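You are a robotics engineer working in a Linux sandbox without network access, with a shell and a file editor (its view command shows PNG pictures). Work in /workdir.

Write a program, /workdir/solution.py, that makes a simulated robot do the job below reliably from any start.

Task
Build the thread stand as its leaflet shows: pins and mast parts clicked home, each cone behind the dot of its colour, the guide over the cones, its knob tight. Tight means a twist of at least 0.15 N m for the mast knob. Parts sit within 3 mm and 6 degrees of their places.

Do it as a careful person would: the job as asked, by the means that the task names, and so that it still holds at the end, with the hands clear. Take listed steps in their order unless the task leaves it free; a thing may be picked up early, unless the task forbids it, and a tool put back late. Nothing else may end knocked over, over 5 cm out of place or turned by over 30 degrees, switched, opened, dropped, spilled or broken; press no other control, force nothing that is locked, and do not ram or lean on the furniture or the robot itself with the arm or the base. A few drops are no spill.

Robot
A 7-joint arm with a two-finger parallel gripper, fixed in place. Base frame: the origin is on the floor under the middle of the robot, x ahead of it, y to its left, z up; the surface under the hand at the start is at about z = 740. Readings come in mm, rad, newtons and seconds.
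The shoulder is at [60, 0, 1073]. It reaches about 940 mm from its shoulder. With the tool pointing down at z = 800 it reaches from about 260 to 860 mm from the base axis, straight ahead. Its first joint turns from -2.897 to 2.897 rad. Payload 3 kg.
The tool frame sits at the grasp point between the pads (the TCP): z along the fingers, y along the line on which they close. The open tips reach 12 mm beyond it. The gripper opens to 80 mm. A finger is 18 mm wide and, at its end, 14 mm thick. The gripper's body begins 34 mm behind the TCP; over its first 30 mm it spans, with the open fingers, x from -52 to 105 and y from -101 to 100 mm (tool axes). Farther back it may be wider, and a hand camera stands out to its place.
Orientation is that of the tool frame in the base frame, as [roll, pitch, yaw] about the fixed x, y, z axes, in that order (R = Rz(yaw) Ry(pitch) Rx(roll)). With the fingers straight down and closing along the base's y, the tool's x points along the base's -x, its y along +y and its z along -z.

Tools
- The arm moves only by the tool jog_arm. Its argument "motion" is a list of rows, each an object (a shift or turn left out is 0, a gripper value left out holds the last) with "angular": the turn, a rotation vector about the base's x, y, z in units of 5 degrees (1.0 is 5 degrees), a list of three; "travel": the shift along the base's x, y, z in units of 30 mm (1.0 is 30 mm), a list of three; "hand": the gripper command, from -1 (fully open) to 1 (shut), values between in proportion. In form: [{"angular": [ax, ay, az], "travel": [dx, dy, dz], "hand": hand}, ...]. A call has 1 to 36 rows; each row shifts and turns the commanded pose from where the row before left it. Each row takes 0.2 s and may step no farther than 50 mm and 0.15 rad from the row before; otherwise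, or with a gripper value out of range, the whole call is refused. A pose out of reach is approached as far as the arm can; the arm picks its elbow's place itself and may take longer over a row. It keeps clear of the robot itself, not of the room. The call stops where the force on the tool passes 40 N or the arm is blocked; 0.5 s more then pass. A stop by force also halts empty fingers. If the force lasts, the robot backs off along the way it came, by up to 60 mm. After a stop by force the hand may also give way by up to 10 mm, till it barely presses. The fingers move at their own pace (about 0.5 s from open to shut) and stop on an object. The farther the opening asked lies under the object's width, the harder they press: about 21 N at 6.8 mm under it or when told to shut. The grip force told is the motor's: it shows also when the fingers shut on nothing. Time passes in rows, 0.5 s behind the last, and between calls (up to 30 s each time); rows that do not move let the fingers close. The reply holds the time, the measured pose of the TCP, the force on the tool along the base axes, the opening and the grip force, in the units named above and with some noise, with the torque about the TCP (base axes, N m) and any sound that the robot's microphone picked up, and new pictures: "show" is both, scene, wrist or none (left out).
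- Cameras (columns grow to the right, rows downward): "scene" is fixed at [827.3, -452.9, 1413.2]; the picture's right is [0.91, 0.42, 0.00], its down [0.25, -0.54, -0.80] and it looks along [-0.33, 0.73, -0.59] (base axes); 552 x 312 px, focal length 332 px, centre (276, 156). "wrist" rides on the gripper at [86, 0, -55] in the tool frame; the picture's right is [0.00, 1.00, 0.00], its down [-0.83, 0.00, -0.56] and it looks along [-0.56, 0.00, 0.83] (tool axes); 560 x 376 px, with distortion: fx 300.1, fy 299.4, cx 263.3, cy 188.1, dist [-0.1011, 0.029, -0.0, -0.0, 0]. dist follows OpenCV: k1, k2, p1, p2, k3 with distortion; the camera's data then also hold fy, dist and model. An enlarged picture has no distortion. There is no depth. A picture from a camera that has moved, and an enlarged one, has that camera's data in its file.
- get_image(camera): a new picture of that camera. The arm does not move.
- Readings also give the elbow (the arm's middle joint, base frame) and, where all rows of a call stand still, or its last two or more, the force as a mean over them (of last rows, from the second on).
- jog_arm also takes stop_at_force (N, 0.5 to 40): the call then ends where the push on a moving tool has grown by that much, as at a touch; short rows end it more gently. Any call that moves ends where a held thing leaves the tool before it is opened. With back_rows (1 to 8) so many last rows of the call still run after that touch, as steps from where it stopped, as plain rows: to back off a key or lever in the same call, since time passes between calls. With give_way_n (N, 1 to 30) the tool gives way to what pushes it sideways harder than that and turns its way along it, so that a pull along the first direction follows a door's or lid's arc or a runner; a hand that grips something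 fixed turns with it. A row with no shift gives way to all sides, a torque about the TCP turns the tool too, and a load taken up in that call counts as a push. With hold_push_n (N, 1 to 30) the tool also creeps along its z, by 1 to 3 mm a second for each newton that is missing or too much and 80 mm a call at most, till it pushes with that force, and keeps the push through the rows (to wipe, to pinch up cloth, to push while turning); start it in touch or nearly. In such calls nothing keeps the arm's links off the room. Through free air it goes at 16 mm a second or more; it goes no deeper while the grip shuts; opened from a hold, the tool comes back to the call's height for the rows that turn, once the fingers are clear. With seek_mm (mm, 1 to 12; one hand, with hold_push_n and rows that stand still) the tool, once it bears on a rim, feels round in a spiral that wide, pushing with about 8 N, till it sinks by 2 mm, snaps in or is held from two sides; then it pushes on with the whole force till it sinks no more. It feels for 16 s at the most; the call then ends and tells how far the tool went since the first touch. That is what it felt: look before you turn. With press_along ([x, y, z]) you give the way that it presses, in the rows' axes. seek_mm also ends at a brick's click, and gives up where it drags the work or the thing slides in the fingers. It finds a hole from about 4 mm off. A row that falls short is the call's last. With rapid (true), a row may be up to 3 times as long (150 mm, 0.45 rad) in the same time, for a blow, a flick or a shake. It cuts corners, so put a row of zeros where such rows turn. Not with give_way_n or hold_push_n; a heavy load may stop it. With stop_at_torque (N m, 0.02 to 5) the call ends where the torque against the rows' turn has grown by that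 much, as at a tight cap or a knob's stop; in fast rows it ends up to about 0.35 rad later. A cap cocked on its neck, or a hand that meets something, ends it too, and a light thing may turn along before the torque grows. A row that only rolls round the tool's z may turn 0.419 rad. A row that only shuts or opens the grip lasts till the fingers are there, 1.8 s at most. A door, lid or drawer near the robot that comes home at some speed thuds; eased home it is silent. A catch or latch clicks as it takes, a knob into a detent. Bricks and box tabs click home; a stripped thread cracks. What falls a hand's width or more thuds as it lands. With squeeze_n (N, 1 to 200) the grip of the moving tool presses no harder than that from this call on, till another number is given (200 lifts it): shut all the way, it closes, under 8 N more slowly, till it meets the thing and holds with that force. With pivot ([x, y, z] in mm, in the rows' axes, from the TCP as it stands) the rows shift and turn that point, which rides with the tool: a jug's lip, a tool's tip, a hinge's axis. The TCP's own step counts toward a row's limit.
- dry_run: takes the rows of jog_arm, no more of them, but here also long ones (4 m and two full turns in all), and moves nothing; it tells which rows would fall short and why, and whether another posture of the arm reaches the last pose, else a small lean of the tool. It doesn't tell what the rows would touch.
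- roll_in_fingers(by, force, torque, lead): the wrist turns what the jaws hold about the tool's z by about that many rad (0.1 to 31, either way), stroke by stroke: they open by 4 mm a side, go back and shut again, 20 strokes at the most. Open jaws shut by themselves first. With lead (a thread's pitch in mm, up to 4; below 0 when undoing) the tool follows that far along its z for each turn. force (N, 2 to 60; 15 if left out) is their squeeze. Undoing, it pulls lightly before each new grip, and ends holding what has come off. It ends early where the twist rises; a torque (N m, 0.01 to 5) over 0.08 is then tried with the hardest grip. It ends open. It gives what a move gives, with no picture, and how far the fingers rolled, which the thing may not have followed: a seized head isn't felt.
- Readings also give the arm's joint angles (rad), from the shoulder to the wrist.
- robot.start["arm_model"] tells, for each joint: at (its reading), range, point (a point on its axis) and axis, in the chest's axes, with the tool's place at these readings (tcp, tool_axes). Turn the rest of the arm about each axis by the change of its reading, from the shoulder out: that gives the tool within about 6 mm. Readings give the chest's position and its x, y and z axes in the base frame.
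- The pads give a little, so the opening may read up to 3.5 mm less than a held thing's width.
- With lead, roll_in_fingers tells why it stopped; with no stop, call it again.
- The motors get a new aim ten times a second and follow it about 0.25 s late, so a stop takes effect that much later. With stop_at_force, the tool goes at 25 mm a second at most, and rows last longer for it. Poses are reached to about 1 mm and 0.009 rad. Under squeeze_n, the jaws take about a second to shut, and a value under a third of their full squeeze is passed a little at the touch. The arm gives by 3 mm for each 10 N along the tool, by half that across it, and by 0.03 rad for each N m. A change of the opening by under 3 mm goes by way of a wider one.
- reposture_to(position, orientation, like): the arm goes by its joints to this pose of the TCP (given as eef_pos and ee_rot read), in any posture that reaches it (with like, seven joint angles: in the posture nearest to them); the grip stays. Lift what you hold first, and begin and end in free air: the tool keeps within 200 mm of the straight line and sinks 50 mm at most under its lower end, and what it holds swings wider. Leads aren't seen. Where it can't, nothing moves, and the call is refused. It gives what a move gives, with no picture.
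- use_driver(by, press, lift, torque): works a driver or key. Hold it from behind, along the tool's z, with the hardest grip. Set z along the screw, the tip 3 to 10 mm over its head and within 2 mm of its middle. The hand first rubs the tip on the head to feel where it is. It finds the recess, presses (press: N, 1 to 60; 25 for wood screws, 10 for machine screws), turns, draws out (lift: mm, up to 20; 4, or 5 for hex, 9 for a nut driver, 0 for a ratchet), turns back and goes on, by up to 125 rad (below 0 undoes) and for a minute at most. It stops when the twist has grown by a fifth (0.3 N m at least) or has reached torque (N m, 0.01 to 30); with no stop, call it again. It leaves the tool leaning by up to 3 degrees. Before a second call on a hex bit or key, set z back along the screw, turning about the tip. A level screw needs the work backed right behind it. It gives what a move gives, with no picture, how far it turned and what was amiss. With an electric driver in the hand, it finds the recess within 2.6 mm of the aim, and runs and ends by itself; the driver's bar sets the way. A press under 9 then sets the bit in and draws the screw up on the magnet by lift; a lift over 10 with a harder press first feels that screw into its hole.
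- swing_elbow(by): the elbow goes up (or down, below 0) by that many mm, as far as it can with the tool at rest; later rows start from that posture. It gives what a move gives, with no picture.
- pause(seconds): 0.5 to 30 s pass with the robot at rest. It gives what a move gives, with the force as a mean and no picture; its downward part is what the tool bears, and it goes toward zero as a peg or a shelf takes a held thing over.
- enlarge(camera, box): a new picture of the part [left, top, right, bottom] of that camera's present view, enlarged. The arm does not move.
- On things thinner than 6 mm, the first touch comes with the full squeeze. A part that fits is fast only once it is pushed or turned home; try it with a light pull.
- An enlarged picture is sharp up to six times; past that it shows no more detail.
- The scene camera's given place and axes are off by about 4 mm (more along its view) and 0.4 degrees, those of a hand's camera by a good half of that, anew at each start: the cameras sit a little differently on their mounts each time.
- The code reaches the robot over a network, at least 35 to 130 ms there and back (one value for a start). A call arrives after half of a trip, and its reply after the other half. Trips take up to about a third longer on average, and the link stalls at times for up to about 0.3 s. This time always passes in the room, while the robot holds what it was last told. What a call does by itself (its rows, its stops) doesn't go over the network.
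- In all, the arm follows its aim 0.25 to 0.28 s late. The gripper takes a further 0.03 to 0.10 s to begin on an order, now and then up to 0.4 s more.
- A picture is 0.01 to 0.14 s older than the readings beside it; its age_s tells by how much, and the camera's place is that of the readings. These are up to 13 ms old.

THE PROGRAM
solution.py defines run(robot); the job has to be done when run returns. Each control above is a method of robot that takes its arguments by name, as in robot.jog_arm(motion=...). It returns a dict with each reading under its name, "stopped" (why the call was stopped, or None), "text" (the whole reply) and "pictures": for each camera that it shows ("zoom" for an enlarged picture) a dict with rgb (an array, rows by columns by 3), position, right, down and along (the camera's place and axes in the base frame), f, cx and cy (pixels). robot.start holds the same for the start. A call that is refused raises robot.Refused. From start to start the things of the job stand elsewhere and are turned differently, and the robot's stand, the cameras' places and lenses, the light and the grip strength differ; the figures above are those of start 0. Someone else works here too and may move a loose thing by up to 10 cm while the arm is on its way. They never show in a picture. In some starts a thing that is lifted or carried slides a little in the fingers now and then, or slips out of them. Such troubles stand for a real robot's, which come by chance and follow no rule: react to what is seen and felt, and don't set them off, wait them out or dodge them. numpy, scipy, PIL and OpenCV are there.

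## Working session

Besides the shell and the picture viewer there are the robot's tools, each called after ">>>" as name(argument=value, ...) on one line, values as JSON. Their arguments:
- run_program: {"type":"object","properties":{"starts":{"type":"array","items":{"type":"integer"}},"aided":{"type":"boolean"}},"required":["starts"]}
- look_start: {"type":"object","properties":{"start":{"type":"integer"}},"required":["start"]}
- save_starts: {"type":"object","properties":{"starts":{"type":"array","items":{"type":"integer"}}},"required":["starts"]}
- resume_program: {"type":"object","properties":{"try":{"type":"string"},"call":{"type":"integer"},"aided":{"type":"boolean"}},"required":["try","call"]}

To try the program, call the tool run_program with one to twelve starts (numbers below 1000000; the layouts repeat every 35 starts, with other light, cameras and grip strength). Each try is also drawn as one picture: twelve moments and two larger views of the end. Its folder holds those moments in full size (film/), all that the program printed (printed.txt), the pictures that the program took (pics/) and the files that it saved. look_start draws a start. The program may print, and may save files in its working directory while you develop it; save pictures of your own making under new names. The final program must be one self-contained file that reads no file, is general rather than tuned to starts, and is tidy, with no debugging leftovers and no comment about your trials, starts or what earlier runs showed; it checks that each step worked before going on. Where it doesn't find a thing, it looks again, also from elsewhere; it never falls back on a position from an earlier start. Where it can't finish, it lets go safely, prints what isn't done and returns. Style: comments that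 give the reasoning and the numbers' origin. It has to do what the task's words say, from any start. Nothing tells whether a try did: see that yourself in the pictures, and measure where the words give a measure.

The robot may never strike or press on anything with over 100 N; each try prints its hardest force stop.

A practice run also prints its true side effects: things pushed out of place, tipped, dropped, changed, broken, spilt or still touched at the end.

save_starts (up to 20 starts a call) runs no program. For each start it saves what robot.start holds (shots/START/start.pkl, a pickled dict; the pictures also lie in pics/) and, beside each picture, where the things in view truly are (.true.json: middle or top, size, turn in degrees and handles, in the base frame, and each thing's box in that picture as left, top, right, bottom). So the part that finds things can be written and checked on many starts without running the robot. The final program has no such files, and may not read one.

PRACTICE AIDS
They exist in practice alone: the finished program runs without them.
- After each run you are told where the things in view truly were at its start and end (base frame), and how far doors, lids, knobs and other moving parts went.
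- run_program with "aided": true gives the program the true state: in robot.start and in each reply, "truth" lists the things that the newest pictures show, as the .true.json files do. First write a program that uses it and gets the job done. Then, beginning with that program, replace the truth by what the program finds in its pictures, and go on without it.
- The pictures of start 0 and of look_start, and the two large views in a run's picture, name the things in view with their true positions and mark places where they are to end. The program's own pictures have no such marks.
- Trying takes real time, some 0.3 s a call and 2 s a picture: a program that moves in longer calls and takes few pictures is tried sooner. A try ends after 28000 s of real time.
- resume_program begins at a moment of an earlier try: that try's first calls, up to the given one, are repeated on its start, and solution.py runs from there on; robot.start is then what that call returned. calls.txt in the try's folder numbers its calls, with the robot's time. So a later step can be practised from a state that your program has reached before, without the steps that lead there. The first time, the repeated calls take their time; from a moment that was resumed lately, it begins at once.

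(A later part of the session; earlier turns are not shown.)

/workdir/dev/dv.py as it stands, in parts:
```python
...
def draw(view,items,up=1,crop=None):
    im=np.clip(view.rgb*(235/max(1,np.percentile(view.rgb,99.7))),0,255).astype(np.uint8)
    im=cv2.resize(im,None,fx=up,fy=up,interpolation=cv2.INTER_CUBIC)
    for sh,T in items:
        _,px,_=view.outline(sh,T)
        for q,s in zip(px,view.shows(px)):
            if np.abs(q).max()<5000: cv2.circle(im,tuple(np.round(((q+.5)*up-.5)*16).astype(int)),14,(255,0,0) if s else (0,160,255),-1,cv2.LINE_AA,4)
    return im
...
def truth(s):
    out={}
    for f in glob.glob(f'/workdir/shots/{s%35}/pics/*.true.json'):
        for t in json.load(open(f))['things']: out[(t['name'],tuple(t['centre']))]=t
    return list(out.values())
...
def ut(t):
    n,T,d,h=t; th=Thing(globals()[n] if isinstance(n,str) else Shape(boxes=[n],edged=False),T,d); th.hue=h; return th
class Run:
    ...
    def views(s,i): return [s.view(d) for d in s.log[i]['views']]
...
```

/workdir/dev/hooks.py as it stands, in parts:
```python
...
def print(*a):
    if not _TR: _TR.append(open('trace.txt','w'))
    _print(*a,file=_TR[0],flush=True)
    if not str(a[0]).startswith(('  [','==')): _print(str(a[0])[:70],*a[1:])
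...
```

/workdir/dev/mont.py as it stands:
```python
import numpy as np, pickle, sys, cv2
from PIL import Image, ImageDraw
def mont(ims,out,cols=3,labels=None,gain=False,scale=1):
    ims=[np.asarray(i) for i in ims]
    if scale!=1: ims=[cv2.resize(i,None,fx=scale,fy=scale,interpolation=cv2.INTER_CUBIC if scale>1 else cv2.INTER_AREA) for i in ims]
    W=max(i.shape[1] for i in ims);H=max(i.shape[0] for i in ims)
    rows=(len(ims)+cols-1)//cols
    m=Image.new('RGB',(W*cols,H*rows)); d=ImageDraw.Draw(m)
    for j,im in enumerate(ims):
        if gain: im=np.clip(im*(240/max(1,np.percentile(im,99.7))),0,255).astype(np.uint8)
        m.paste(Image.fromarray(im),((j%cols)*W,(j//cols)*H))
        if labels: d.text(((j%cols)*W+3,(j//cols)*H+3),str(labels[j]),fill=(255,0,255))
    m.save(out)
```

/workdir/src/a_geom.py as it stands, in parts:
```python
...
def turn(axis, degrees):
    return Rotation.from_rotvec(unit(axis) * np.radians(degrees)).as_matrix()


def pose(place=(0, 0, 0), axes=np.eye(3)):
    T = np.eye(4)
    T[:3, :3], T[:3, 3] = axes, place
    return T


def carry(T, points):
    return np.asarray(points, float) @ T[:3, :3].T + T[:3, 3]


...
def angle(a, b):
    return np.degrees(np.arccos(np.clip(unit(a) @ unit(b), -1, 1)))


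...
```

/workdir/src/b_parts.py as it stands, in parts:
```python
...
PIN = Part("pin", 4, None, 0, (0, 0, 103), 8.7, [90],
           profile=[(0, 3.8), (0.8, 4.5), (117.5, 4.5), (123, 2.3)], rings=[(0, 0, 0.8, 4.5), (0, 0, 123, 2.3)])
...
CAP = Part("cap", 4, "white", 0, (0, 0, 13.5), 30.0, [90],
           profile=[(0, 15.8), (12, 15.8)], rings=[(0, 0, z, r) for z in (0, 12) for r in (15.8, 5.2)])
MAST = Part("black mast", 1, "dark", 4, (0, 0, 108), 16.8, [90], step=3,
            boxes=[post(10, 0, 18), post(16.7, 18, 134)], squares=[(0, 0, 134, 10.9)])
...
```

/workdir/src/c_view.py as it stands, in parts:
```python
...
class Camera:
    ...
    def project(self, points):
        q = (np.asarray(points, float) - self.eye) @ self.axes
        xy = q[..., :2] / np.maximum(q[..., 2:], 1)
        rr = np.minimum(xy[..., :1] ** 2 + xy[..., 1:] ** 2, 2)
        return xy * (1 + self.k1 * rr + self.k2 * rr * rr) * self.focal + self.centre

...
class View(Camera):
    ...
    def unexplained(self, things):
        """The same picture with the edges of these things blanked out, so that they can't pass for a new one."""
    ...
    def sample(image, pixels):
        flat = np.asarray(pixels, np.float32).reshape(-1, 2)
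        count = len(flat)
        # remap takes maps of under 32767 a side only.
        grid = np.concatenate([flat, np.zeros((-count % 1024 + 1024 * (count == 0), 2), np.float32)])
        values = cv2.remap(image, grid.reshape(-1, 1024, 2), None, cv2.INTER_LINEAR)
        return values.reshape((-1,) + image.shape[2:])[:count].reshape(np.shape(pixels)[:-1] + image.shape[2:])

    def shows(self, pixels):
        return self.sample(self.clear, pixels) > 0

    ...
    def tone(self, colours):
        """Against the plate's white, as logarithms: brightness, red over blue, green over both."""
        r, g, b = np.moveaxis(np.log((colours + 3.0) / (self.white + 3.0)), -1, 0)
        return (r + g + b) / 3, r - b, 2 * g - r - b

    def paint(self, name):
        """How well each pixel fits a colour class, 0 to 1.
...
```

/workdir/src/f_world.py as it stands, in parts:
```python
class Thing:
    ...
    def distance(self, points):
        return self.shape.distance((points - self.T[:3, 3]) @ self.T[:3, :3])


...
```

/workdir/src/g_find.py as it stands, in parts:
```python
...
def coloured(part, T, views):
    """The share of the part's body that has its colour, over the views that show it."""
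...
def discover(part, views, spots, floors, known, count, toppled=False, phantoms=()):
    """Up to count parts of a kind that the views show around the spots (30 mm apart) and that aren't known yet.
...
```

View /workdir/pics/a.png

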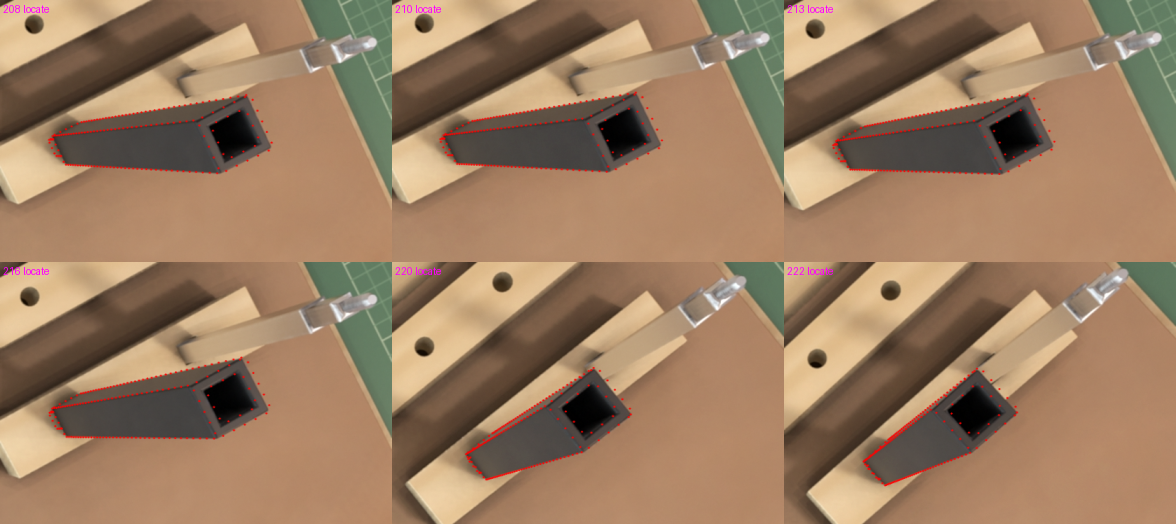

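```bash
cd /workdir; ls runs/018_start11/ runs/018_start11/film | head -40; cat runs/018_start11/film/*.json 2>/dev/null | head -c 600; ls runs/018_start11/pics | wc -l; ls runs/018_start11/pics | sed -n '400,404p'; grep -rh "short" runs/*/printed.txt | head -5 | cut -c1-400
```

```text
runs/018_start11/:
calls.txt
film
film.png
log.pkl
pics
printed.txt
solution.py
trace.txt

runs/018_start11/film:
00_0s.png
01_38s.png
02_123s.png
03_174s.png
04_242s.png
05_342s.png
06_541s.png
07_748s.png
08_1010s.png
09_1180s.png
10_1378s.png
11_1536s.png
460
738_zoom.png
741_zoom.json
741_zoom.png
744_zoom.json
744_zoom.png
move [374.84 664.61 959.6 ] err [-2.16 -7.08 -1.69] [ 0.48 -2.19 -3.5 ] t 96.3 None F [-0.1, 0.7, -0.2] [0.04, 0.01, -0.01] w 80.0 0.1 ['out of reach, approached as far as the arm can: row 9 (row 9: the arm is stretched; short by 8.0 mm and 0.07 rad)']
{'stopped': None, 'text': 'would fall short: row 1, 2 (row 1: the arm is stretched; short by 257.0 mm and 0.0 rad; another posture of the arm reaches the last pose)', 'would fall short': 'row 1, 2 (row 1: the arm is stretched; short by 257.0 mm and 0.0 rad; another posture of the arm reaches the last pose)', 'pictures': {}}
{'stopped': None, 'text': 'would fall short: row 1, 2 (row 1: the arm is stretched; short by 264.0 mm and 0.0 rad; another posture of the arm reaches the last pose)', 'would fall short': 'row 1, 2 (row 1: the arm is stretched; short by 264.0 mm and 0.0 rad; another posture of the arm reaches the last pose)', 'pictures': {}}
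{'stopped': None, 'text': 'would fall short: row 1, 2 (row 1: the arm is stretched; short by 238.0 mm and 0.0 rad; another posture of the arm reaches the last pose)', 'would fall short': 'row 1, 2 (row 1: the arm is stretched; short by 238.0 mm and 0.0 rad; another posture of the arm reaches the last pose)', 'pictures': {}}
{'stopped': None, 'text': 'would fall short: row 1, 2 (row 1: the arm is stretched; short by 251.0 mm and 0.0 rad; another posture of the arm reaches the last pose)', 'would fall short': 'row 1, 2 (row 1: the arm is stretched; short by 251.0 mm and 0.0 rad; another posture of the arm reaches the last pose)', 'pictures': {}}
```

View /workdir/runs/018_start11/film.png

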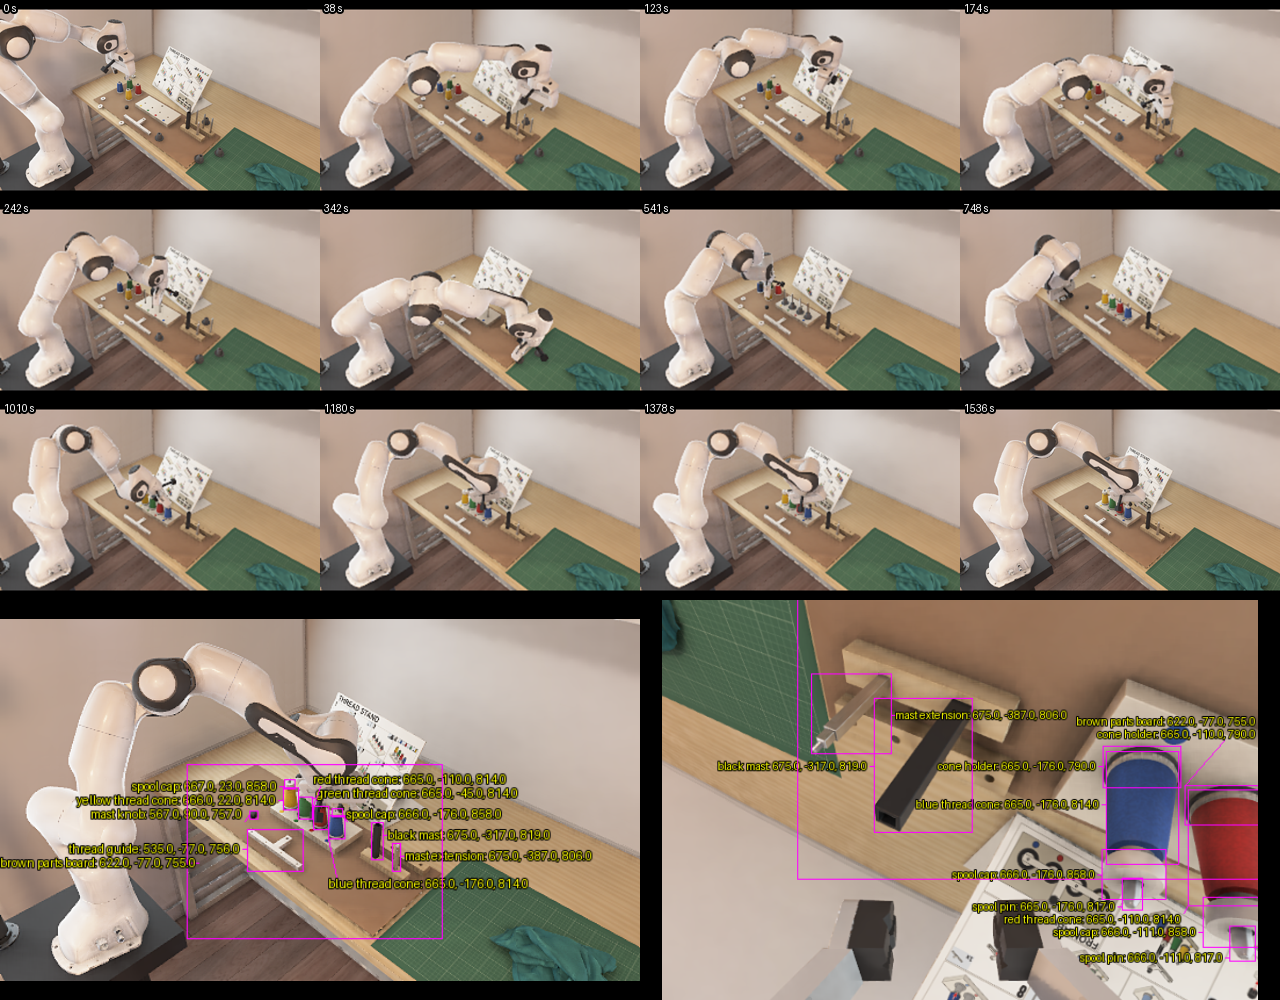

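```bash
cd /workdir; export OMP_NUM_THREADS=1; cat > /tmp/a.py <<'EOF'
exec(open('/workdir/dev/dv.py').read())
R=Run('018_start4')
ims=R.ims(63)+R.ims(68)+R.ims(69)+R.ims(76)
mont(ims,'/workdir/pics/a.png',3,None,scale=0.9)
R=Run('018_start14'); e=R.log[2]
t=[t for t in truth(14) if 'black mast' in t['name']]; print(t[:1])
T=pose((596,218,752),turn(Z,-45))
ims=[]
for v in R.views(2):
    p=v.project(carry(T,MAST.middle))
    if v.shows(p[None])[0]:
        im=draw(v,[],3); m=cv2.resize((v.paint('dark')*255).astype(np.uint8),None,fx=3,fy=3); x,y=(p*3).astype(int); x=np.clip(x,150,im.shape[1]-150); y=np.clip(y,150,im.shape[0]-150)
        ims+=[im[y-150:y+150,x-150:x+150],np.dstack([m[y-150:y+150,x-150:x+150]]*3)]
        print(v.white,np.round(v.tone(v.sample(v.rgb,v.project(carry(T,MAST.core))).astype(float).mean(0)),2),coloured(MAST,T,[v]))
mont(ims,'/workdir/pics/b.png',6,None,scale=0.7)
print([(n,np.round(carry(np.linalg.inv(R.frame),T[:3,3]))) for n,T,d,h in R.things if isinstance(n,str) and n in('EXTENSION','MAST','MAST_RACK')])
EOF
python3 /tmp/a.py
```

```text
[]
[201. 203. 194.] [-1.43  0.03 -0.05] 0.9673102706670761
[201. 203. 194.] [-1.39  0.06 -0.04] 0.9442710218758419
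[201. 203. 194.] [-1.56  0.16 -0.02] 0.9246503680944442
[201. 203. 194.] [-1.19  0.15 -0.05] 0.6002253459766507
[201. 203. 194.] [-1.36  0.06 -0.05] 0.9658960163593292
[('MAST_RACK', array([277.,   9., -23.])), ('EXTENSION', array([242.,  10., -23.]))]
```

View /workdir/pics/a.png

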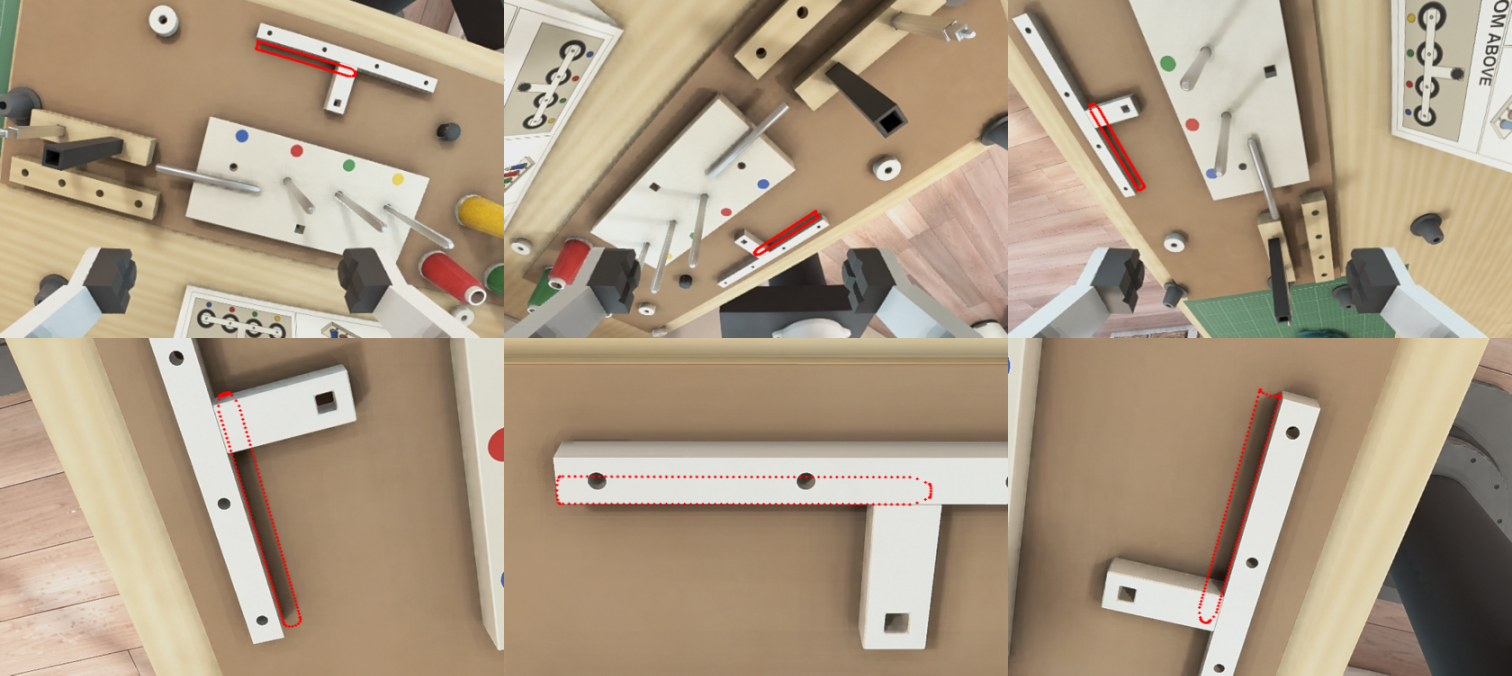

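View /workdir/pics/b.png

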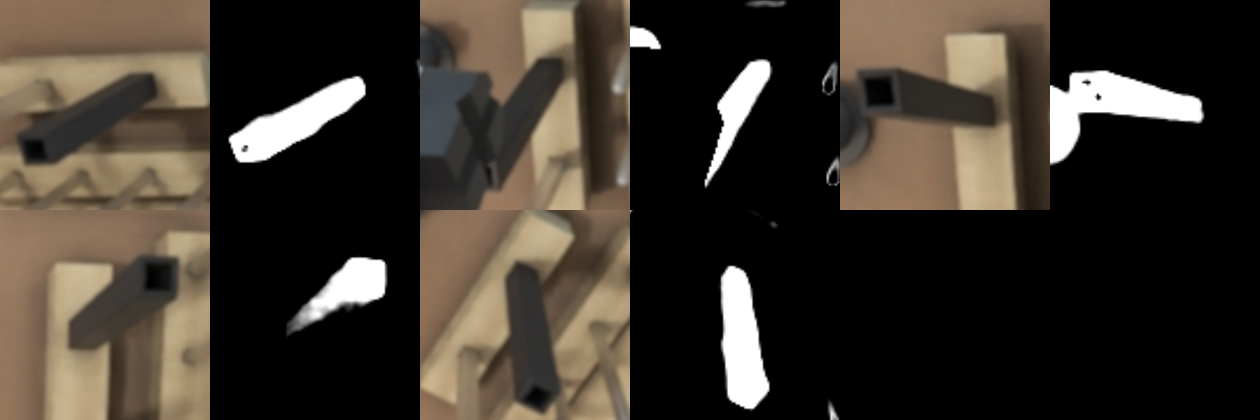

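```bash
cd /workdir; grep -n -B3 -A32 "no place to look" runs/018_start0/trace.txt | head -42 | cut -c1-170; echo ...; grep -A32 "== 7 " runs/018_start0/trace.txt | cut -c1-170; for s in 8 12; do echo "--- $s"; grep -A30 "== 18" runs/018_start$s/trace.txt | tail -n +8| cut -c1-170; done
```

```text
85-  [155 230s] locate 72 PIN 2 q0.68 [352.2  75.  -21.4] d [-0.4  0.6  0. ] tilt 0.0 TRUE [ 1.   0.4 -0.3] 0
86-  [155 230s] plan 73 pin 0.0  HOLDER roll -72 tilt 30 side -0 pitch 30 open 23 1.9s
87-  [167 245s] held 74 q78/85 foot [47.6 -0.1 90. ] d [-0.4 -0.6 -0.2] turn 0.2 w8.5 TRUE [0.3 1.  0.6] 0
88:cone holder: no place to look from
89-  [169 247s] plan 75 cone holder 0  PIN roll -75 tilt 0 side -0 pitch 0 open 44 1.2s
90-  [169 247s] plan 76 cone holder 0  PIN NONE 0.1s
91-  [169 247s] plan 77 cone holder 4 AWK None NONE 9.6s
92-  [169 247s] plan 78 cone holder 4  PIN NONE 0.5s
93-  [169 247s] plan 79 cone holder 4  PIN NONE 0.3s
94-  [169 247s] plan 80 cone holder 4  PIN NONE 0.3s
95-  [169 247s] plan 81 cone holder 4  PIN NONE 0.4s
96-  [169 247s] plan 82 cone holder 4  PIN NONE 0.5s
97-  [169 247s] plan 83 cone holder 4  PIN NONE 0.4s
98-  [169 247s] plan 84 cone holder 4  PIN NONE 0.4s
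99-  [169 247s] plan 85 cone holder 4  PIN NONE 0.3s
100-  [169 247s] plan 86 cone holder 4  PIN NONE 0.3s
101-  [169 247s] plan 87 cone holder 4  PIN NONE 0.9s
102-  [169 247s] plan 88 cone holder 4  PIN NONE 0.8s
103-  [169 247s] plan 89 cone holder 4  PIN NONE 0.8s
104-  [169 247s] plan 90 cone holder 4  PIN NONE 0.8s
105-  [169 247s] plan 91 cone holder 4  PIN NONE 0.5s
106-  [169 247s] plan 92 cone holder 4  PIN NONE 0.3s
107-  [169 247s] plan 93 cone holder 4  PIN NONE 0.8s
108-  [169 247s] plan 94 cone holder 4  PIN NONE 0.5s
109-  [169 247s] plan 95 cone holder 4  PIN NONE 0.4s
110-  [169 247s] plan 96 cone holder 4  PIN NONE 0.3s
111-  [169 247s] plan 97 cone holder 4  PIN NONE 0.2s
112-  [169 247s] plan 98 cone holder 4  PIN roll 27 tilt 5 side -0 pitch 5 open 44 0.6s
113:cone holder: no place to look from
114-  [171 265s] plan 99 cone holder 0  PIN roll -75 tilt 0 side -0 pitch 0 open 44 1.9s
115-  [171 265s] plan 100 cone holder 0  PIN NONE 0.1s
116-  [171 265s] plan 101 cone holder 4 AWK None NONE 7.6s
117-  [171 265s] plan 102 cone holder 4  PIN NONE 0.3s
118-  [171 265s] plan 103 cone holder 4  PIN NONE 0.3s
119-  [171 265s] plan 104 cone holder 4  PIN NONE 0.3s
120-  [171 265s] plan 105 cone holder 4  PIN NONE 0.3s
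121-  [171 265s] plan 106 cone holder 4  PIN NONE 0.5s
122-  [171 265s] plan 107 cone holder 4  PIN NONE 0.3s
123-  [171 265s] plan 108 cone holder 4  PIN NONE 0.2s
124-  [171 265s] plan 109 cone holder 4  PIN NONE 0.3s
125-  [171 265s] plan 110 cone holder 4  PIN NONE 0.4s
126-  [171 265s] plan 111 cone holder 4  PIN NONE 0.4s
...
== 7 cone holder None cpu 192
  [306 528s] plan 236 cone holder 0  PIN NONE 0.1s
  [306 528s] plan 237 cone holder 0  None NONE 0.1s
  [306 528s] plan 238 cone holder 0 AWK None NONE 5.8s
  [306 528s] plan 239 cone holder -3  PIN NONE 0.1s
  [306 528s] plan 240 cone holder -3  None NONE 0.1s
  [306 528s] plan 241 cone holder -3 AWK None roll 59 tilt 25 side -15 pitch 20 open 80 5.5s
  [309 544s] locate 242 HOLDER 1 q0.64 [305.3 236.1 -30.2] d [-0.  -0.3 -0. ] tilt 0.0 TRUE [0.5 0.1 0. ] 0
  [309 544s] plan 243 cone holder 0.0 AWK None NONE 5.9s
  [309 544s] plan 244 cone holder -3 AWK None roll 59 tilt 25 side -20 pitch 15 open 64 5.5s
  [312 560s] locate 245 HOLDER 1 q0.63 [305.2 236.3 -30.2] d [ 0.   0.2 -0. ] tilt 0.0 TRUE [ 0.5 -0.1  0. ] 0
  [312 560s] locate 246 HOLDER 2 q0.62 [305.3 236.2 -30.2] d [-0.1 -0.2  0. ] tilt 0.0 TRUE [ 0.5  0.1 -0. ] 0
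  [312 560s] plan 247 cone holder 0.0 AWK None NONE 6.2s
  [312 560s] plan 248 cone holder -3 AWK None roll 60 tilt 25 side -20 pitch 15 open 64 6.1s
  [321 584s] plan 249 cone holder 0.0  PIN roll 61 tilt 0 side -0 pitch 0 open 44 1.3s
  [323 590s] ! jog_arm stopped in row 5: the force on the tool changed by as much as was asked; the commanded pose now lies on the row's line, as far along as the tool go
  [325 594s] plan 250 cone holder 0  PIN roll 61 tilt 0 side -0 pitch 0 open 44 1.4s
  [328 600s] locate 251 HOLDER 1 q0.68 [ 229.  -135.4  -21.5] d [8.8 0.8 0. ] tilt 0.0 TRUE [ 0.7 -0.4  0.2] 0
  [328 600s] plan 252 cone holder 0.0  PIN roll 151 tilt 0 side -0 pitch 0 open 44 1.3s
  [331 603s] locate 253 HOLDER 1 q0.67 [ 229.  -135.4  -21.5] d [-0.   0.1 -0. ] tilt 0.0 TRUE [ 0.7 -0.4  0.2] 0
  [331 603s] locate 254 HOLDER 2 q0.68 [ 229.  -135.4  -21.5] d [ 0. -0.  0.] tilt 0.0 TRUE [ 0.7 -0.4  0.2] 0
  [331 603s] plan 255 cone holder 0.0  PIN roll 151 tilt 0 side -0 pitch 0 open 44 1.2s
  [345 620s] held 256 q60/60 foot [-0.2  0.3 22.6] d [-0.   0.6  0.2] turn 0.1 w30.0 TRUE [ 1.  -0.1 -0.4] 0
  [351 627s] held 257 q68/70 foot [-0.2  0.2 22.8] d [-0.  -0.1  0.2] turn 0.1 w30.0 TRUE [0.7 0.2 0.3] 0
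  [351 627s] target 258 PIN [-0.2  0.3 -0. ] q0.79
  [362 640s] locate 259 HOLDER 1 q0.61 [100.7   0.2   2. ] d [-0.3 -0.   0. ] tilt 0.0 TRUE [2.  0.  0.7] 0
== 8 cone 0 cpu 232
  [362 640s] plan 260 cone 0  PIN roll 108 tilt 0 side 0 pitch 0 open 51 1.0s
  [365 646s] locate 261 CONE 1 q0.78 [-233.   -21.8  -21.6] d [ 0.1 -0.2 -0. ] tilt 0.0 TRUE [ 1.1  0.2 -0.3] 0
  [365 646s] plan 262 cone 0.0  PIN roll 109 tilt 0 side 0 pitch 0 open 51 1.1s
  [368 651s] locate 263 CONE 1 q0.79 [-233.2  -21.6  -21.6] d [-0.   0.3 -0. ] tilt 0.0 TRUE [ 1.1 -0.1 -0.3] 0
  [368 651s] locate 264 CONE 2 q0.77 [-233.1  -21.7  -21.6] d [ 0.  -0.1  0. ] tilt 0.0 TRUE [ 1.  -0.  -0.3] 0
  [368 651s] plan 265 cone 0.0  PIN roll 31 tilt 0 side 0 pitch 0 open 51 0.9s
--- 8
  [720 960s] held 218 q62/67 foot [ 9.1  0.1 12.8] d [-0.  -0.1 -0.1] turn 0.2 w21.5 TRUE [-0.8 -0.6 -0.3] 0
  [724 969s] held 219 q62/68 foot [ 8.9 -0.1 13. ] d [-0.1 -0.2  0.2] turn 0.6 w21.5 TRUE [-0.6 -0.2 -0.2] 0
  [724 969s] target 220 EXTENSION [-0.7 -0.3  0. ] q0.69
  [730 974s] held 221 q62/72 foot [ 9.1  0.1 12.6] d [ 0.2  0.2 -0.4] turn 0.8 w21.5 TRUE [-0.3 -0.1  0.2] 1
  [730 974s] target 222 EXTENSION [-0.2 -0.1  0. ] q0.73
  [733 979s] press 4 {}  foot [  1.8  53.2 200.4] F [ 0.1 -0.3  2.7] 
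  [734 981s] press 6 {}  foot [  1.7  53.2 200.3] F [-0.2 -0.5  5.3] 
guide: it doesn't go over the square
  [740 986s] held 223 q62/71 foot [ 9.2 -0.  12.3] d [ 0.1 -0.1 -0.4] turn 0.4 w21.5 TRUE [-0.7 -0.   0.5] 0
  [740 986s] target 224 EXTENSION [-0. -0.  0.] q0.70
  [746 991s] held 225 q66/68 foot [ 9.2 -0.1 12.1] d [ 0.  -0.1 -0.1] turn 0.2 w21.5 TRUE [-0.3  0.2  0.1] 0
  [746 991s] target 226 EXTENSION [-0.1 -0.1  0. ] q0.72
  [756 1002s] press 4 {}  foot [  3.   53.4 201.2] F [-0.6 -1.2  4.9] 
  [757 1002s] ! jog_arm stopped in row 16: it sank and bears again, or is held from two sides; the commanded pose is now the measured one  at [592.4 341.8 975.8] F [0.  0
  [757 1006s] press 8 {'rows': 36, 'seek_mm': 4}  foot [  2.6  54.7 189.5] F [0.  0.6 0.7] stopped in row 16: it sank and bears again, or is held from two sides; the comm
  [758 1008s] press 6 {}  foot [  2.6  55.1 189.6] F [-1.4 -1.   5.8] 
== 19 knob None cpu 181
  [760 1011s] plan 227 knob 0  EXTENSION roll 199 tilt 0 side 0 pitch 0 open 37 0.3s
  [763 1016s] locate 228 KNOB 1 q0.56 [-152.  -112.8  -25.3] d [ 1.  -0.3  0. ] tilt 0.0
  [763 1016s] plan 229 knob 0.0  EXTENSION roll 111 tilt 0 side 0 pitch 0 open 37 0.3s
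  [766 1021s] locate 230 KNOB 1 q0.67 [-153.7 -113.5  -26.9] d [-1.7  0.7 -1.5] tilt 2.5
  [766 1021s] locate 231 KNOB 2 q0.54 [-152.  -112.7  -25.3] d [ 1.7 -0.7  1.5] tilt 0.0
  [766 1021s] plan 232 knob 0.0  EXTENSION roll 111 tilt 0 side 0 pitch 0 open 37 0.3s
  [776 1033s] held 233 q48/48 foot [ 0.5 -0.2 17.3] d [-0.  -0.1 -0.1] turn 0.1 w22.7
--- 12
  [805 1042s] held 219 q65/70 foot [-9.3 -0.4 13.3] d [-0.1 -0.7  0.2] turn 0.3 w21.7 TRUE [ 1.5  0.1 -0.5] 0
  [811 1049s] held 220 q55/62 foot [-9.2 -0.3 13.2] d [ 0.2  0.1 -0.2] turn 0.7 w21.7 TRUE [0.8 0.1 0.3] 0
  [811 1049s] target 221 EXTENSION [0. 0. 0.] q0.00
  [817 1054s] held 222 q32/51 foot [-9.3 -0.4 13.7] d [-0.1 -0.1  0.5] turn 0.5 w21.7 TRUE [ 1.4 -0.1 -0.9] 1
  [817 1054s] target 223 EXTENSION [0. 0. 0.] q0.00
  [827 1065s] press 4 {}  foot [ -2.   50.2 205.5] F [0.  0.3 4.5] 
  [828 1068s] press 6 {}  foot [ -1.9  50.2 205.4] F [0.5 0.7 5.7] 
guide: it doesn't go over the square
  [834 1072s] held 224 q44/63 foot [-9.1 -0.3 13.2] d [ 0.1  0.  -0.5] turn 0.6 w21.7 TRUE [ 1.4  0.2 -0. ] 0
  [834 1072s] target 225 EXTENSION [0. 0. 0.] q0.00
  [840 1077s] held 226 q28/49 foot [-9.2 -0.5 13.6] d [-0.1 -0.1  0.4] turn 0.5 w21.7 TRUE [ 1.8  0.7 -0.4] 1
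  [840 1077s] target 227 EXTENSION [0. 0. 0.] q0.00
  [850 1088s] press 4 {}  foot [ -2.7  51.6 201.6] F [-0.1 -0.5 -1.1] 
  [851 1106s] press 8 {'rows': 36, 'seek_mm': 4}  foot [ -2.4  50.9 194. ] F [3.4 2.9 7.1] 
  [852 1109s] press 6 {}  foot [ -2.5  50.9 194. ] F [3.9 2.1 5.7] 
== 19 knob None cpu 155
  [854 1111s] plan 228 knob 0  EXTENSION roll 15 tilt 1 side -1 pitch 0 open 37 0.3s
  [857 1118s] locate 229 KNOB 1 q0.68 [-198.6 -119.2  -21.4] d [ 0.7 -0.8 -0.3] tilt 3.2
  [857 1118s] plan 230 knob 0.0  EXTENSION roll -73 tilt 3 side -0 pitch 0 open 37 0.3s
  [860 1120s] locate 231 KNOB 1 q0.70 [-197.5 -119.6  -22.2] d [ 0.5 -1.  -0.8] tilt 3.3
  [860 1120s] locate 232 KNOB 2 q0.60 [-200.3 -120.2  -19.5] d [-2.4  1.6  2.6] tilt 0.0
  [860 1120s] plan 233 knob 0.0  EXTENSION roll -103 tilt 3 side -0 pitch 0 open 37 0.3s
  [863 1124s] locate 234 KNOB 1 q0.73 [-197.7 -120.5  -22. ] d [-0.9 -0.5  0.2] tilt 3.2
  [863 1124s] locate 235 KNOB 2 q0.60 [-200.3 -120.   -19.5] d [-1.4  2.2  2.4] tilt 0.0
```

```bash
cd /workdir; export OMP_NUM_THREADS=1; grep discover runs/018_start11/trace.txt | head -9 | cut -c1-200; grep -h discover runs/018_start{10,12}/trace.txt | grep cap | cut -c1-200;  grep -B14 -A3 "fingers missed" runs/018_start10/trace.txt | cut -c1-170; grep -B12 -A3 "none is found" runs/018_start12/trace.txt | cut -c1-170; cat > /tmp/a.py <<'EOF'
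exec(open('/workdir/dev/dv.py').read())
R=Run('018_start11'); rel=lambda p:carry(np.linalg.inv(R.frame),p).round(1)
_l=locate
def locate(*a,**k):
    T,q=_l(*a,**k); print('   ',rel(T[:3,3]),round(angle(T[:3,2],Z)),'%.2f'%q, [ (t.shape.name if hasattr(t.shape,'name') else 'x',round((t.distance(carry(T,CAP.core))<2).mean(),2)) for t in known if (t.distance(carry(T,CAP.core))<2).mean()>0]); return T,q
for i in 178,190,194:
    e=R.log[i]; fl=[ut(t) for t in e['floors']]; known=[ut(t) for t in e['known']]; print(i)
    r=discover(CAP,R.views(i),e['spots'],fl,known,1)
print([(ut(t).shape.low,rel(ut(t).middle)) for t in e['known'] if not isinstance(t[0],str)])
EOF
python3 /tmp/a.py
```

```text
  [40 44s] discover 0 guide False 1/1 [(1, -132, -20, 0)] [68, 36, 32, 20] 60s
  [40 44s] discover 1 cone False 4/4 [(-324, 62, 11, 0), (-343, -9, 11, 0), (-234, 62, 11, 0), (-234, -23, 11, 0)] [63, 59, 58, 50, 42, 35, 23] 10s
  [40 44s] discover 2 black mast False 1/1 [(241, 7, 40, 0)] [54, 26, 23, 18] 4s
  [40 44s] discover 3 cone holder False 4/4 [(461, 0, -18, 0), (416, -110, -13, 16), (269, 148, -18, 0), (167, -144, -10, 0)] [55, 55, 54, 54, 53, 52, 42] 20s
  [40 44s] discover 4 cap False 3/4 [(-346, -150, -21, 0), (-80, -210, -30, 2), (-297, -207, -25, 17)] [74, 68, 65, 62, 61, 61, 32] 35s
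  [40 44s] discover 5 knob False 1/1 [(-166, -99, -19, 0)] [62, 37, 31, 27] 9s
  [64 96s] discover 6 cap False 0/1 [] [76, 32, 12, 12] 34s
  [573 792s] discover 178 cap False 0/1 [] [71, 32, 32, 29] 4s
  [573 792s] discover 179 cap True 1/1 [(-249, 297, -19, 97)] [57, 57, 37, 30] 16s
  [37 40s] discover 4 cap False 4/4 [(-106, -208, -24, 18), (-309, -121, -20, 0), (-398, -152, -20, 0), (-410, -47, -24, 20)] [76, 76, 75, 74, 74, 73, 73] 37s
  [530 719s] discover 152 cap False 1/1 [(-247, -120, -20, 0)] [75, 14, 14, 14] 1s
  [40 43s] discover 4 cap False 3/4 [(-398, -101, -14, 0), (-215, -179, -14, 0), (-158, -182, -14, 0)] [70, 69, 69, 69, 24, 16, 16] 28s
  [64 97s] discover 6 cap False 0/1 [] [20, 19, 18, 16] 52s
  [641 832s] discover 175 cap False 0/1 [] [25, 24, 20, 18] 5s
  [641 832s] discover 176 cap True 0/1 [] [37, 36, 32, 28] 19s
  [665 880s] discover 177 cap False 1/1 [(-410, 78, -17, 27)] [69, 24, 17, 14] 5s
  [466 641s] locate 137 CAP 1 q0.66 [-106.  -206.2  -29.7] d [-0.3 -1.4  1.7] tilt 17.4 TRUE [0.3 0.2 0.1] 18
  [466 641s] locate 138 CAP 2 q0.72 [-105.9 -205.5  -30. ] d [ 0.5  0.5 -0.2] tilt 17.6 TRUE [-0.2 -0.3  0.3] 18
  [466 641s] plan 139 cap 0.0  PIN roll -27 tilt 18 side 2 pitch 0 open 44 0.2s
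  [480 657s] held 140 q16/66 foot [-0.2 -0.3 13.3] d [-0.3 -0.7 -0.9] turn 0.2 w30.3 TRUE [0.6 0.1 0.1] 18
  [486 662s] held 141 q56/60 foot [-0.2 -0.2 13.4] d [0.  0.1 0.1] turn 0.1 w30.3 TRUE [-0.4 -0.2  0.9] 1
  [486 662s] target 142 PIN [0.1 0.6 0. ] q0.73
  [495 673s] locate 143 CAP 1 q0.53 [-97.7   1.8  77.4] d [ 1.1  0.2 -0. ] tilt 0.0 TRUE [ 0.3  0.4 -0.2] 0
== 13 cap None cpu 109
  [495 673s] plan 144 cap 0  PIN roll -18 tilt 0 side -0 pitch 0 open 44 0.2s
  [498 677s] locate 145 CAP 1 q0.74 [-308.8 -120.5  -26.1] d [ 0.3 -0.3 -0. ] tilt 0.0 TRUE [ 0.3  0.4 -0. ] 0
  [498 677s] plan 146 cap 0.0  PIN roll -98 tilt 0 side 0 pitch 0 open 44 0.2s
  [501 681s] locate 147 CAP 1 q0.70 [-308.2 -120.3  -26.1] d [ 0.5 -0.2 -0. ] tilt 0.0 TRUE [-0.2  0.6 -0. ] 0
  [501 681s] locate 148 CAP 2 q0.75 [-309.7 -120.8  -24.6] d [-1.4  0.7  1.5] tilt 1.8 TRUE [ 1.  -0.  -1.5] 0
  [501 681s] plan 149 cap 0.0  PIN roll -103 tilt 2 side -0 pitch 0 open 44 0.2s
cap: the fingers missed it
  [515 698s] plan 150 cap 0  PIN roll -73 tilt 2 side 1 pitch 0 open 44 0.2s
  [518 704s] locate 151 CAP 1 q0.00 [-309.7 -120.8  -24.6] d [0. 0. 0.] tilt 1.8
cap: it is not where it was
  [587 773s] plan 167 cap 0.0  PIN roll 106 tilt 1 side 0 pitch 0 open 44 0.2s
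  [590 777s] locate 168 CAP 1 q0.63 [-397.7 -101.2  -19.1] d [ 0.5 -0.2  0.5] tilt 2.0 TRUE [-1.5 -0.3 -0.4] 0
  [590 777s] locate 169 CAP 2 q0.67 [-398.3 -101.7  -19.5] d [-0.8  0.1 -0.5] tilt 0.0 TRUE [-0.9 -0.4  0.1] 0
  [590 777s] plan 170 cap 0.0  PIN roll 110 tilt 0 side 0 pitch 0 open 44 0.2s
  [602 790s] held 171 q16/46 foot [-0.4  0.3 13. ] d [ 0.  -0.1 -1.1] turn 0.3 w30.2 TRUE [-0.5 -0.8 -0.2] 1
  [608 797s] held 172 q28/59 foot [-0.4 -0.3 11.9] d [-0.  -0.6 -1.1] turn 0.2 w30.2 TRUE [-1.   0.8  1. ] 0
  [608 797s] target 173 PIN [-0.6  0.8  0. ] q0.73
  [617 807s] locate 174 CAP 1 q0.63 [29.  -2.2 83.5] d [-1.   0.4 -0. ] tilt 0.0 TRUE [-0.4 -0.8  0.2] 0
== 15 cap None cpu 119
  [641 832s] discover 175 cap False 0/1 [] [25, 24, 20, 18] 5s
  [641 832s] discover 176 cap True 0/1 [] [37, 36, 32, 28] 19s
  [665 880s] discover 177 cap False 1/1 [(-410, 78, -17, 27)] [69, 24, 17, 14] 5s
cap: none is found that can be taken
  [667 886s] plan 178 cap 0  PIN roll 62 tilt 3 side -2 pitch 25 open 44 0.2s
  [670 891s] locate 179 CAP 1 q0.66 [-407.2   77.1  -23.7] d [-0.6 -0.6 -1.7] tilt 27.6 TRUE [0.3 0.6 2. ] 27
  [670 891s] plan 180 cap 0.0  PIN roll 90 tilt 12 side 11 pitch 30 open 44 0.3s
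178
    [-431.9  188.   -37.3] 1 0.71 [('x', np.float64(0.5))]
    [-110.    33.     6.6] 44 0.32 []
    [-109.6   32.9    6.9] 43 0.32 []
    [129.2  30.7  -3.6] 0 0.10 []
    [126.6 -37.7   1.7] 22 0.22 []
    [-106.9  -36.5   -0.1] 11 0.29 []
    [ 24.2 -37.5  -3.6] 0 0.18 [('cone holder', np.float64(0.02))]
190
    [-431.6  187.6  -37. ] 1 0.76 [('x', np.float64(0.5))]
    [122.3 -37.3  -3.6] 0 0.18 []
    [-125.7  -38.4   -3.6] 0 0.13 []
    [  0.5 -24.9  -3.6] 0 0.11 []
    [121.7  56.2  -3.6] 0 0.12 []
    [ 42.6 -37.9  -3.6] 0 0.14 []
    [-75.4 -35.   -3.6] 0 0.11 []
194
    [-430.9  186.3  -35.3] 0 0.69 []
    [121.8 -36.9  -3.6] 0 0.20 []
    [-125.8  -40.1   -3.6] 0 0.13 []
    [  0.8 -24.5  -3.6] 0 0.12 []
    [122.   55.9  -3.6] 0 0.12 []
    [121.8  34.4  -3.6] 0 0.12 []
    [-125.8   57.7   -3.5] 0 0.12 []
[(array([-2000., -2000.,   -99.]), array([ -79.6, -665.6,  -84.9])), (array([-212.,    0.,    0.]), array([-24.7, 286.4,  73.8]))]
```

```bash
cd /workdir; export OMP_NUM_THREADS=1; cat > /tmp/a.py <<'EOF'
exec(open('/workdir/dev/dv.py').read())
R=Run('018_start4'); e=R.log[63]; V=R.views(63); fl=[ut(t) for t in e['floors']]; known=[ut(t) for t in e['known']]
c=np.array([591,165,777.]); t0=time.time()
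r=discover(PIN,V,c[None]*(1,1,0)+Z*772,fl,known,1,True); print(time.time()-t0,r[0].middle,r[0].T[:3,2])
ims=[]
for v in V:
    col=v.sample(v.rgb,v.project(carry(r[0].T,PIN.core))).astype(float); print(np.round(np.percentile(np.array(v.tone(col)),[10,50,90],axis=1).T,2).tolist())
    l,red,g=v.tone(cv2.GaussianBlur(v.rgb.astype(np.float32),(0,0),0.8))
    ims+=[draw(v,[(PIN,r[0].T)]),np.dstack([np.clip(128+red*400,0,255).astype(np.uint8)]*3),np.dstack([v.unexplained([t for t in known if t is not fl[0]]).clear*255]*3)//2+v.rgb//2]
mont(ims,'/workdir/pics/a.png',3,None,scale=0.9)
EOF
python3 /tmp/a.py
```

```text
Traceback (most recent call last):
  File "/tmp/a.py", line 4, in <module>
    r=discover(PIN,V,c[None]*(1,1,0)+Z*772,fl,known,1,True); print(time.time()-t0,r[0].middle,r[0].T[:3,2])
                                                                                  ~^^^
IndexError: list index out of range
```

View /workdir/pics/a.png

```text
The path /workdir/pics/a.png does not exist. Please provide a valid path.
```

```bash
cd /workdir; export OMP_NUM_THREADS=1; cat > /tmp/a.py <<'EOF'
exec(open('/workdir/dev/dv.py').read())
R=Run('018_start4'); e=R.log[63]; V=R.views(63); fl=[ut(t) for t in e['floors']]; known=[ut(t) for t in e['known']]
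c=np.array([591,165,777.]); t0=time.time(); print(len(PIN.core),PIN.core[:3],len(PIN.hull),fl[2].T[2,3])
_l=locate; F=[]
def locate(*a,**k):
    T,q=_l(*a,**k); F.append((q,T)); print('   ',carry(T,PIN.middle),T[:3,2],'%.2f'%q); return T,q
r=discover(PIN,V,c[None]*(1,1,0)+Z*772,fl,known,1,True); print(time.time()-t0,r)
T=max(F,key=lambda f:f[0])[1]
ims=[]
for v in V:
    col=v.sample(v.rgb,v.project(carry(T,PIN.core))).astype(float); print(np.round(np.percentile(np.array(v.tone(col)),[10,50,90],axis=1).T,2).tolist())
    l,red,g=v.tone(cv2.GaussianBlur(v.rgb.astype(np.float32),(0,0),0.8))
    ims+=[draw(v,[(PIN,T)]),np.dstack([np.clip(128+red*400,0,255).astype(np.uint8)]*3),np.dstack([v.unexplained([t for t in known if t is not fl[0]]).clear*255]*3)//2+v.rgb//2]
mont(ims,'/workdir/pics/a.png',3,None,scale=0.9)
EOF
python3 /tmp/a.py
```

```text
40 [[-0.9  -0.9   3.97]
 [-0.9  -0.9  13.89]
 [-0.9  -0.9  25.79]] 33 772.3341679177022
0.7542567253112793 []Traceback (most recent call last):
  File "/tmp/a.py", line 8, in <module>
    T=max(F,key=lambda f:f[0])[1]
      ~~~^^^^^^^^^^^^^^^^^^^^^
ValueError: max() iterable argument is empty
```

View /workdir/pics/a.png

```text
The path /workdir/pics/a.png does not exist. Please provide a valid path.
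```

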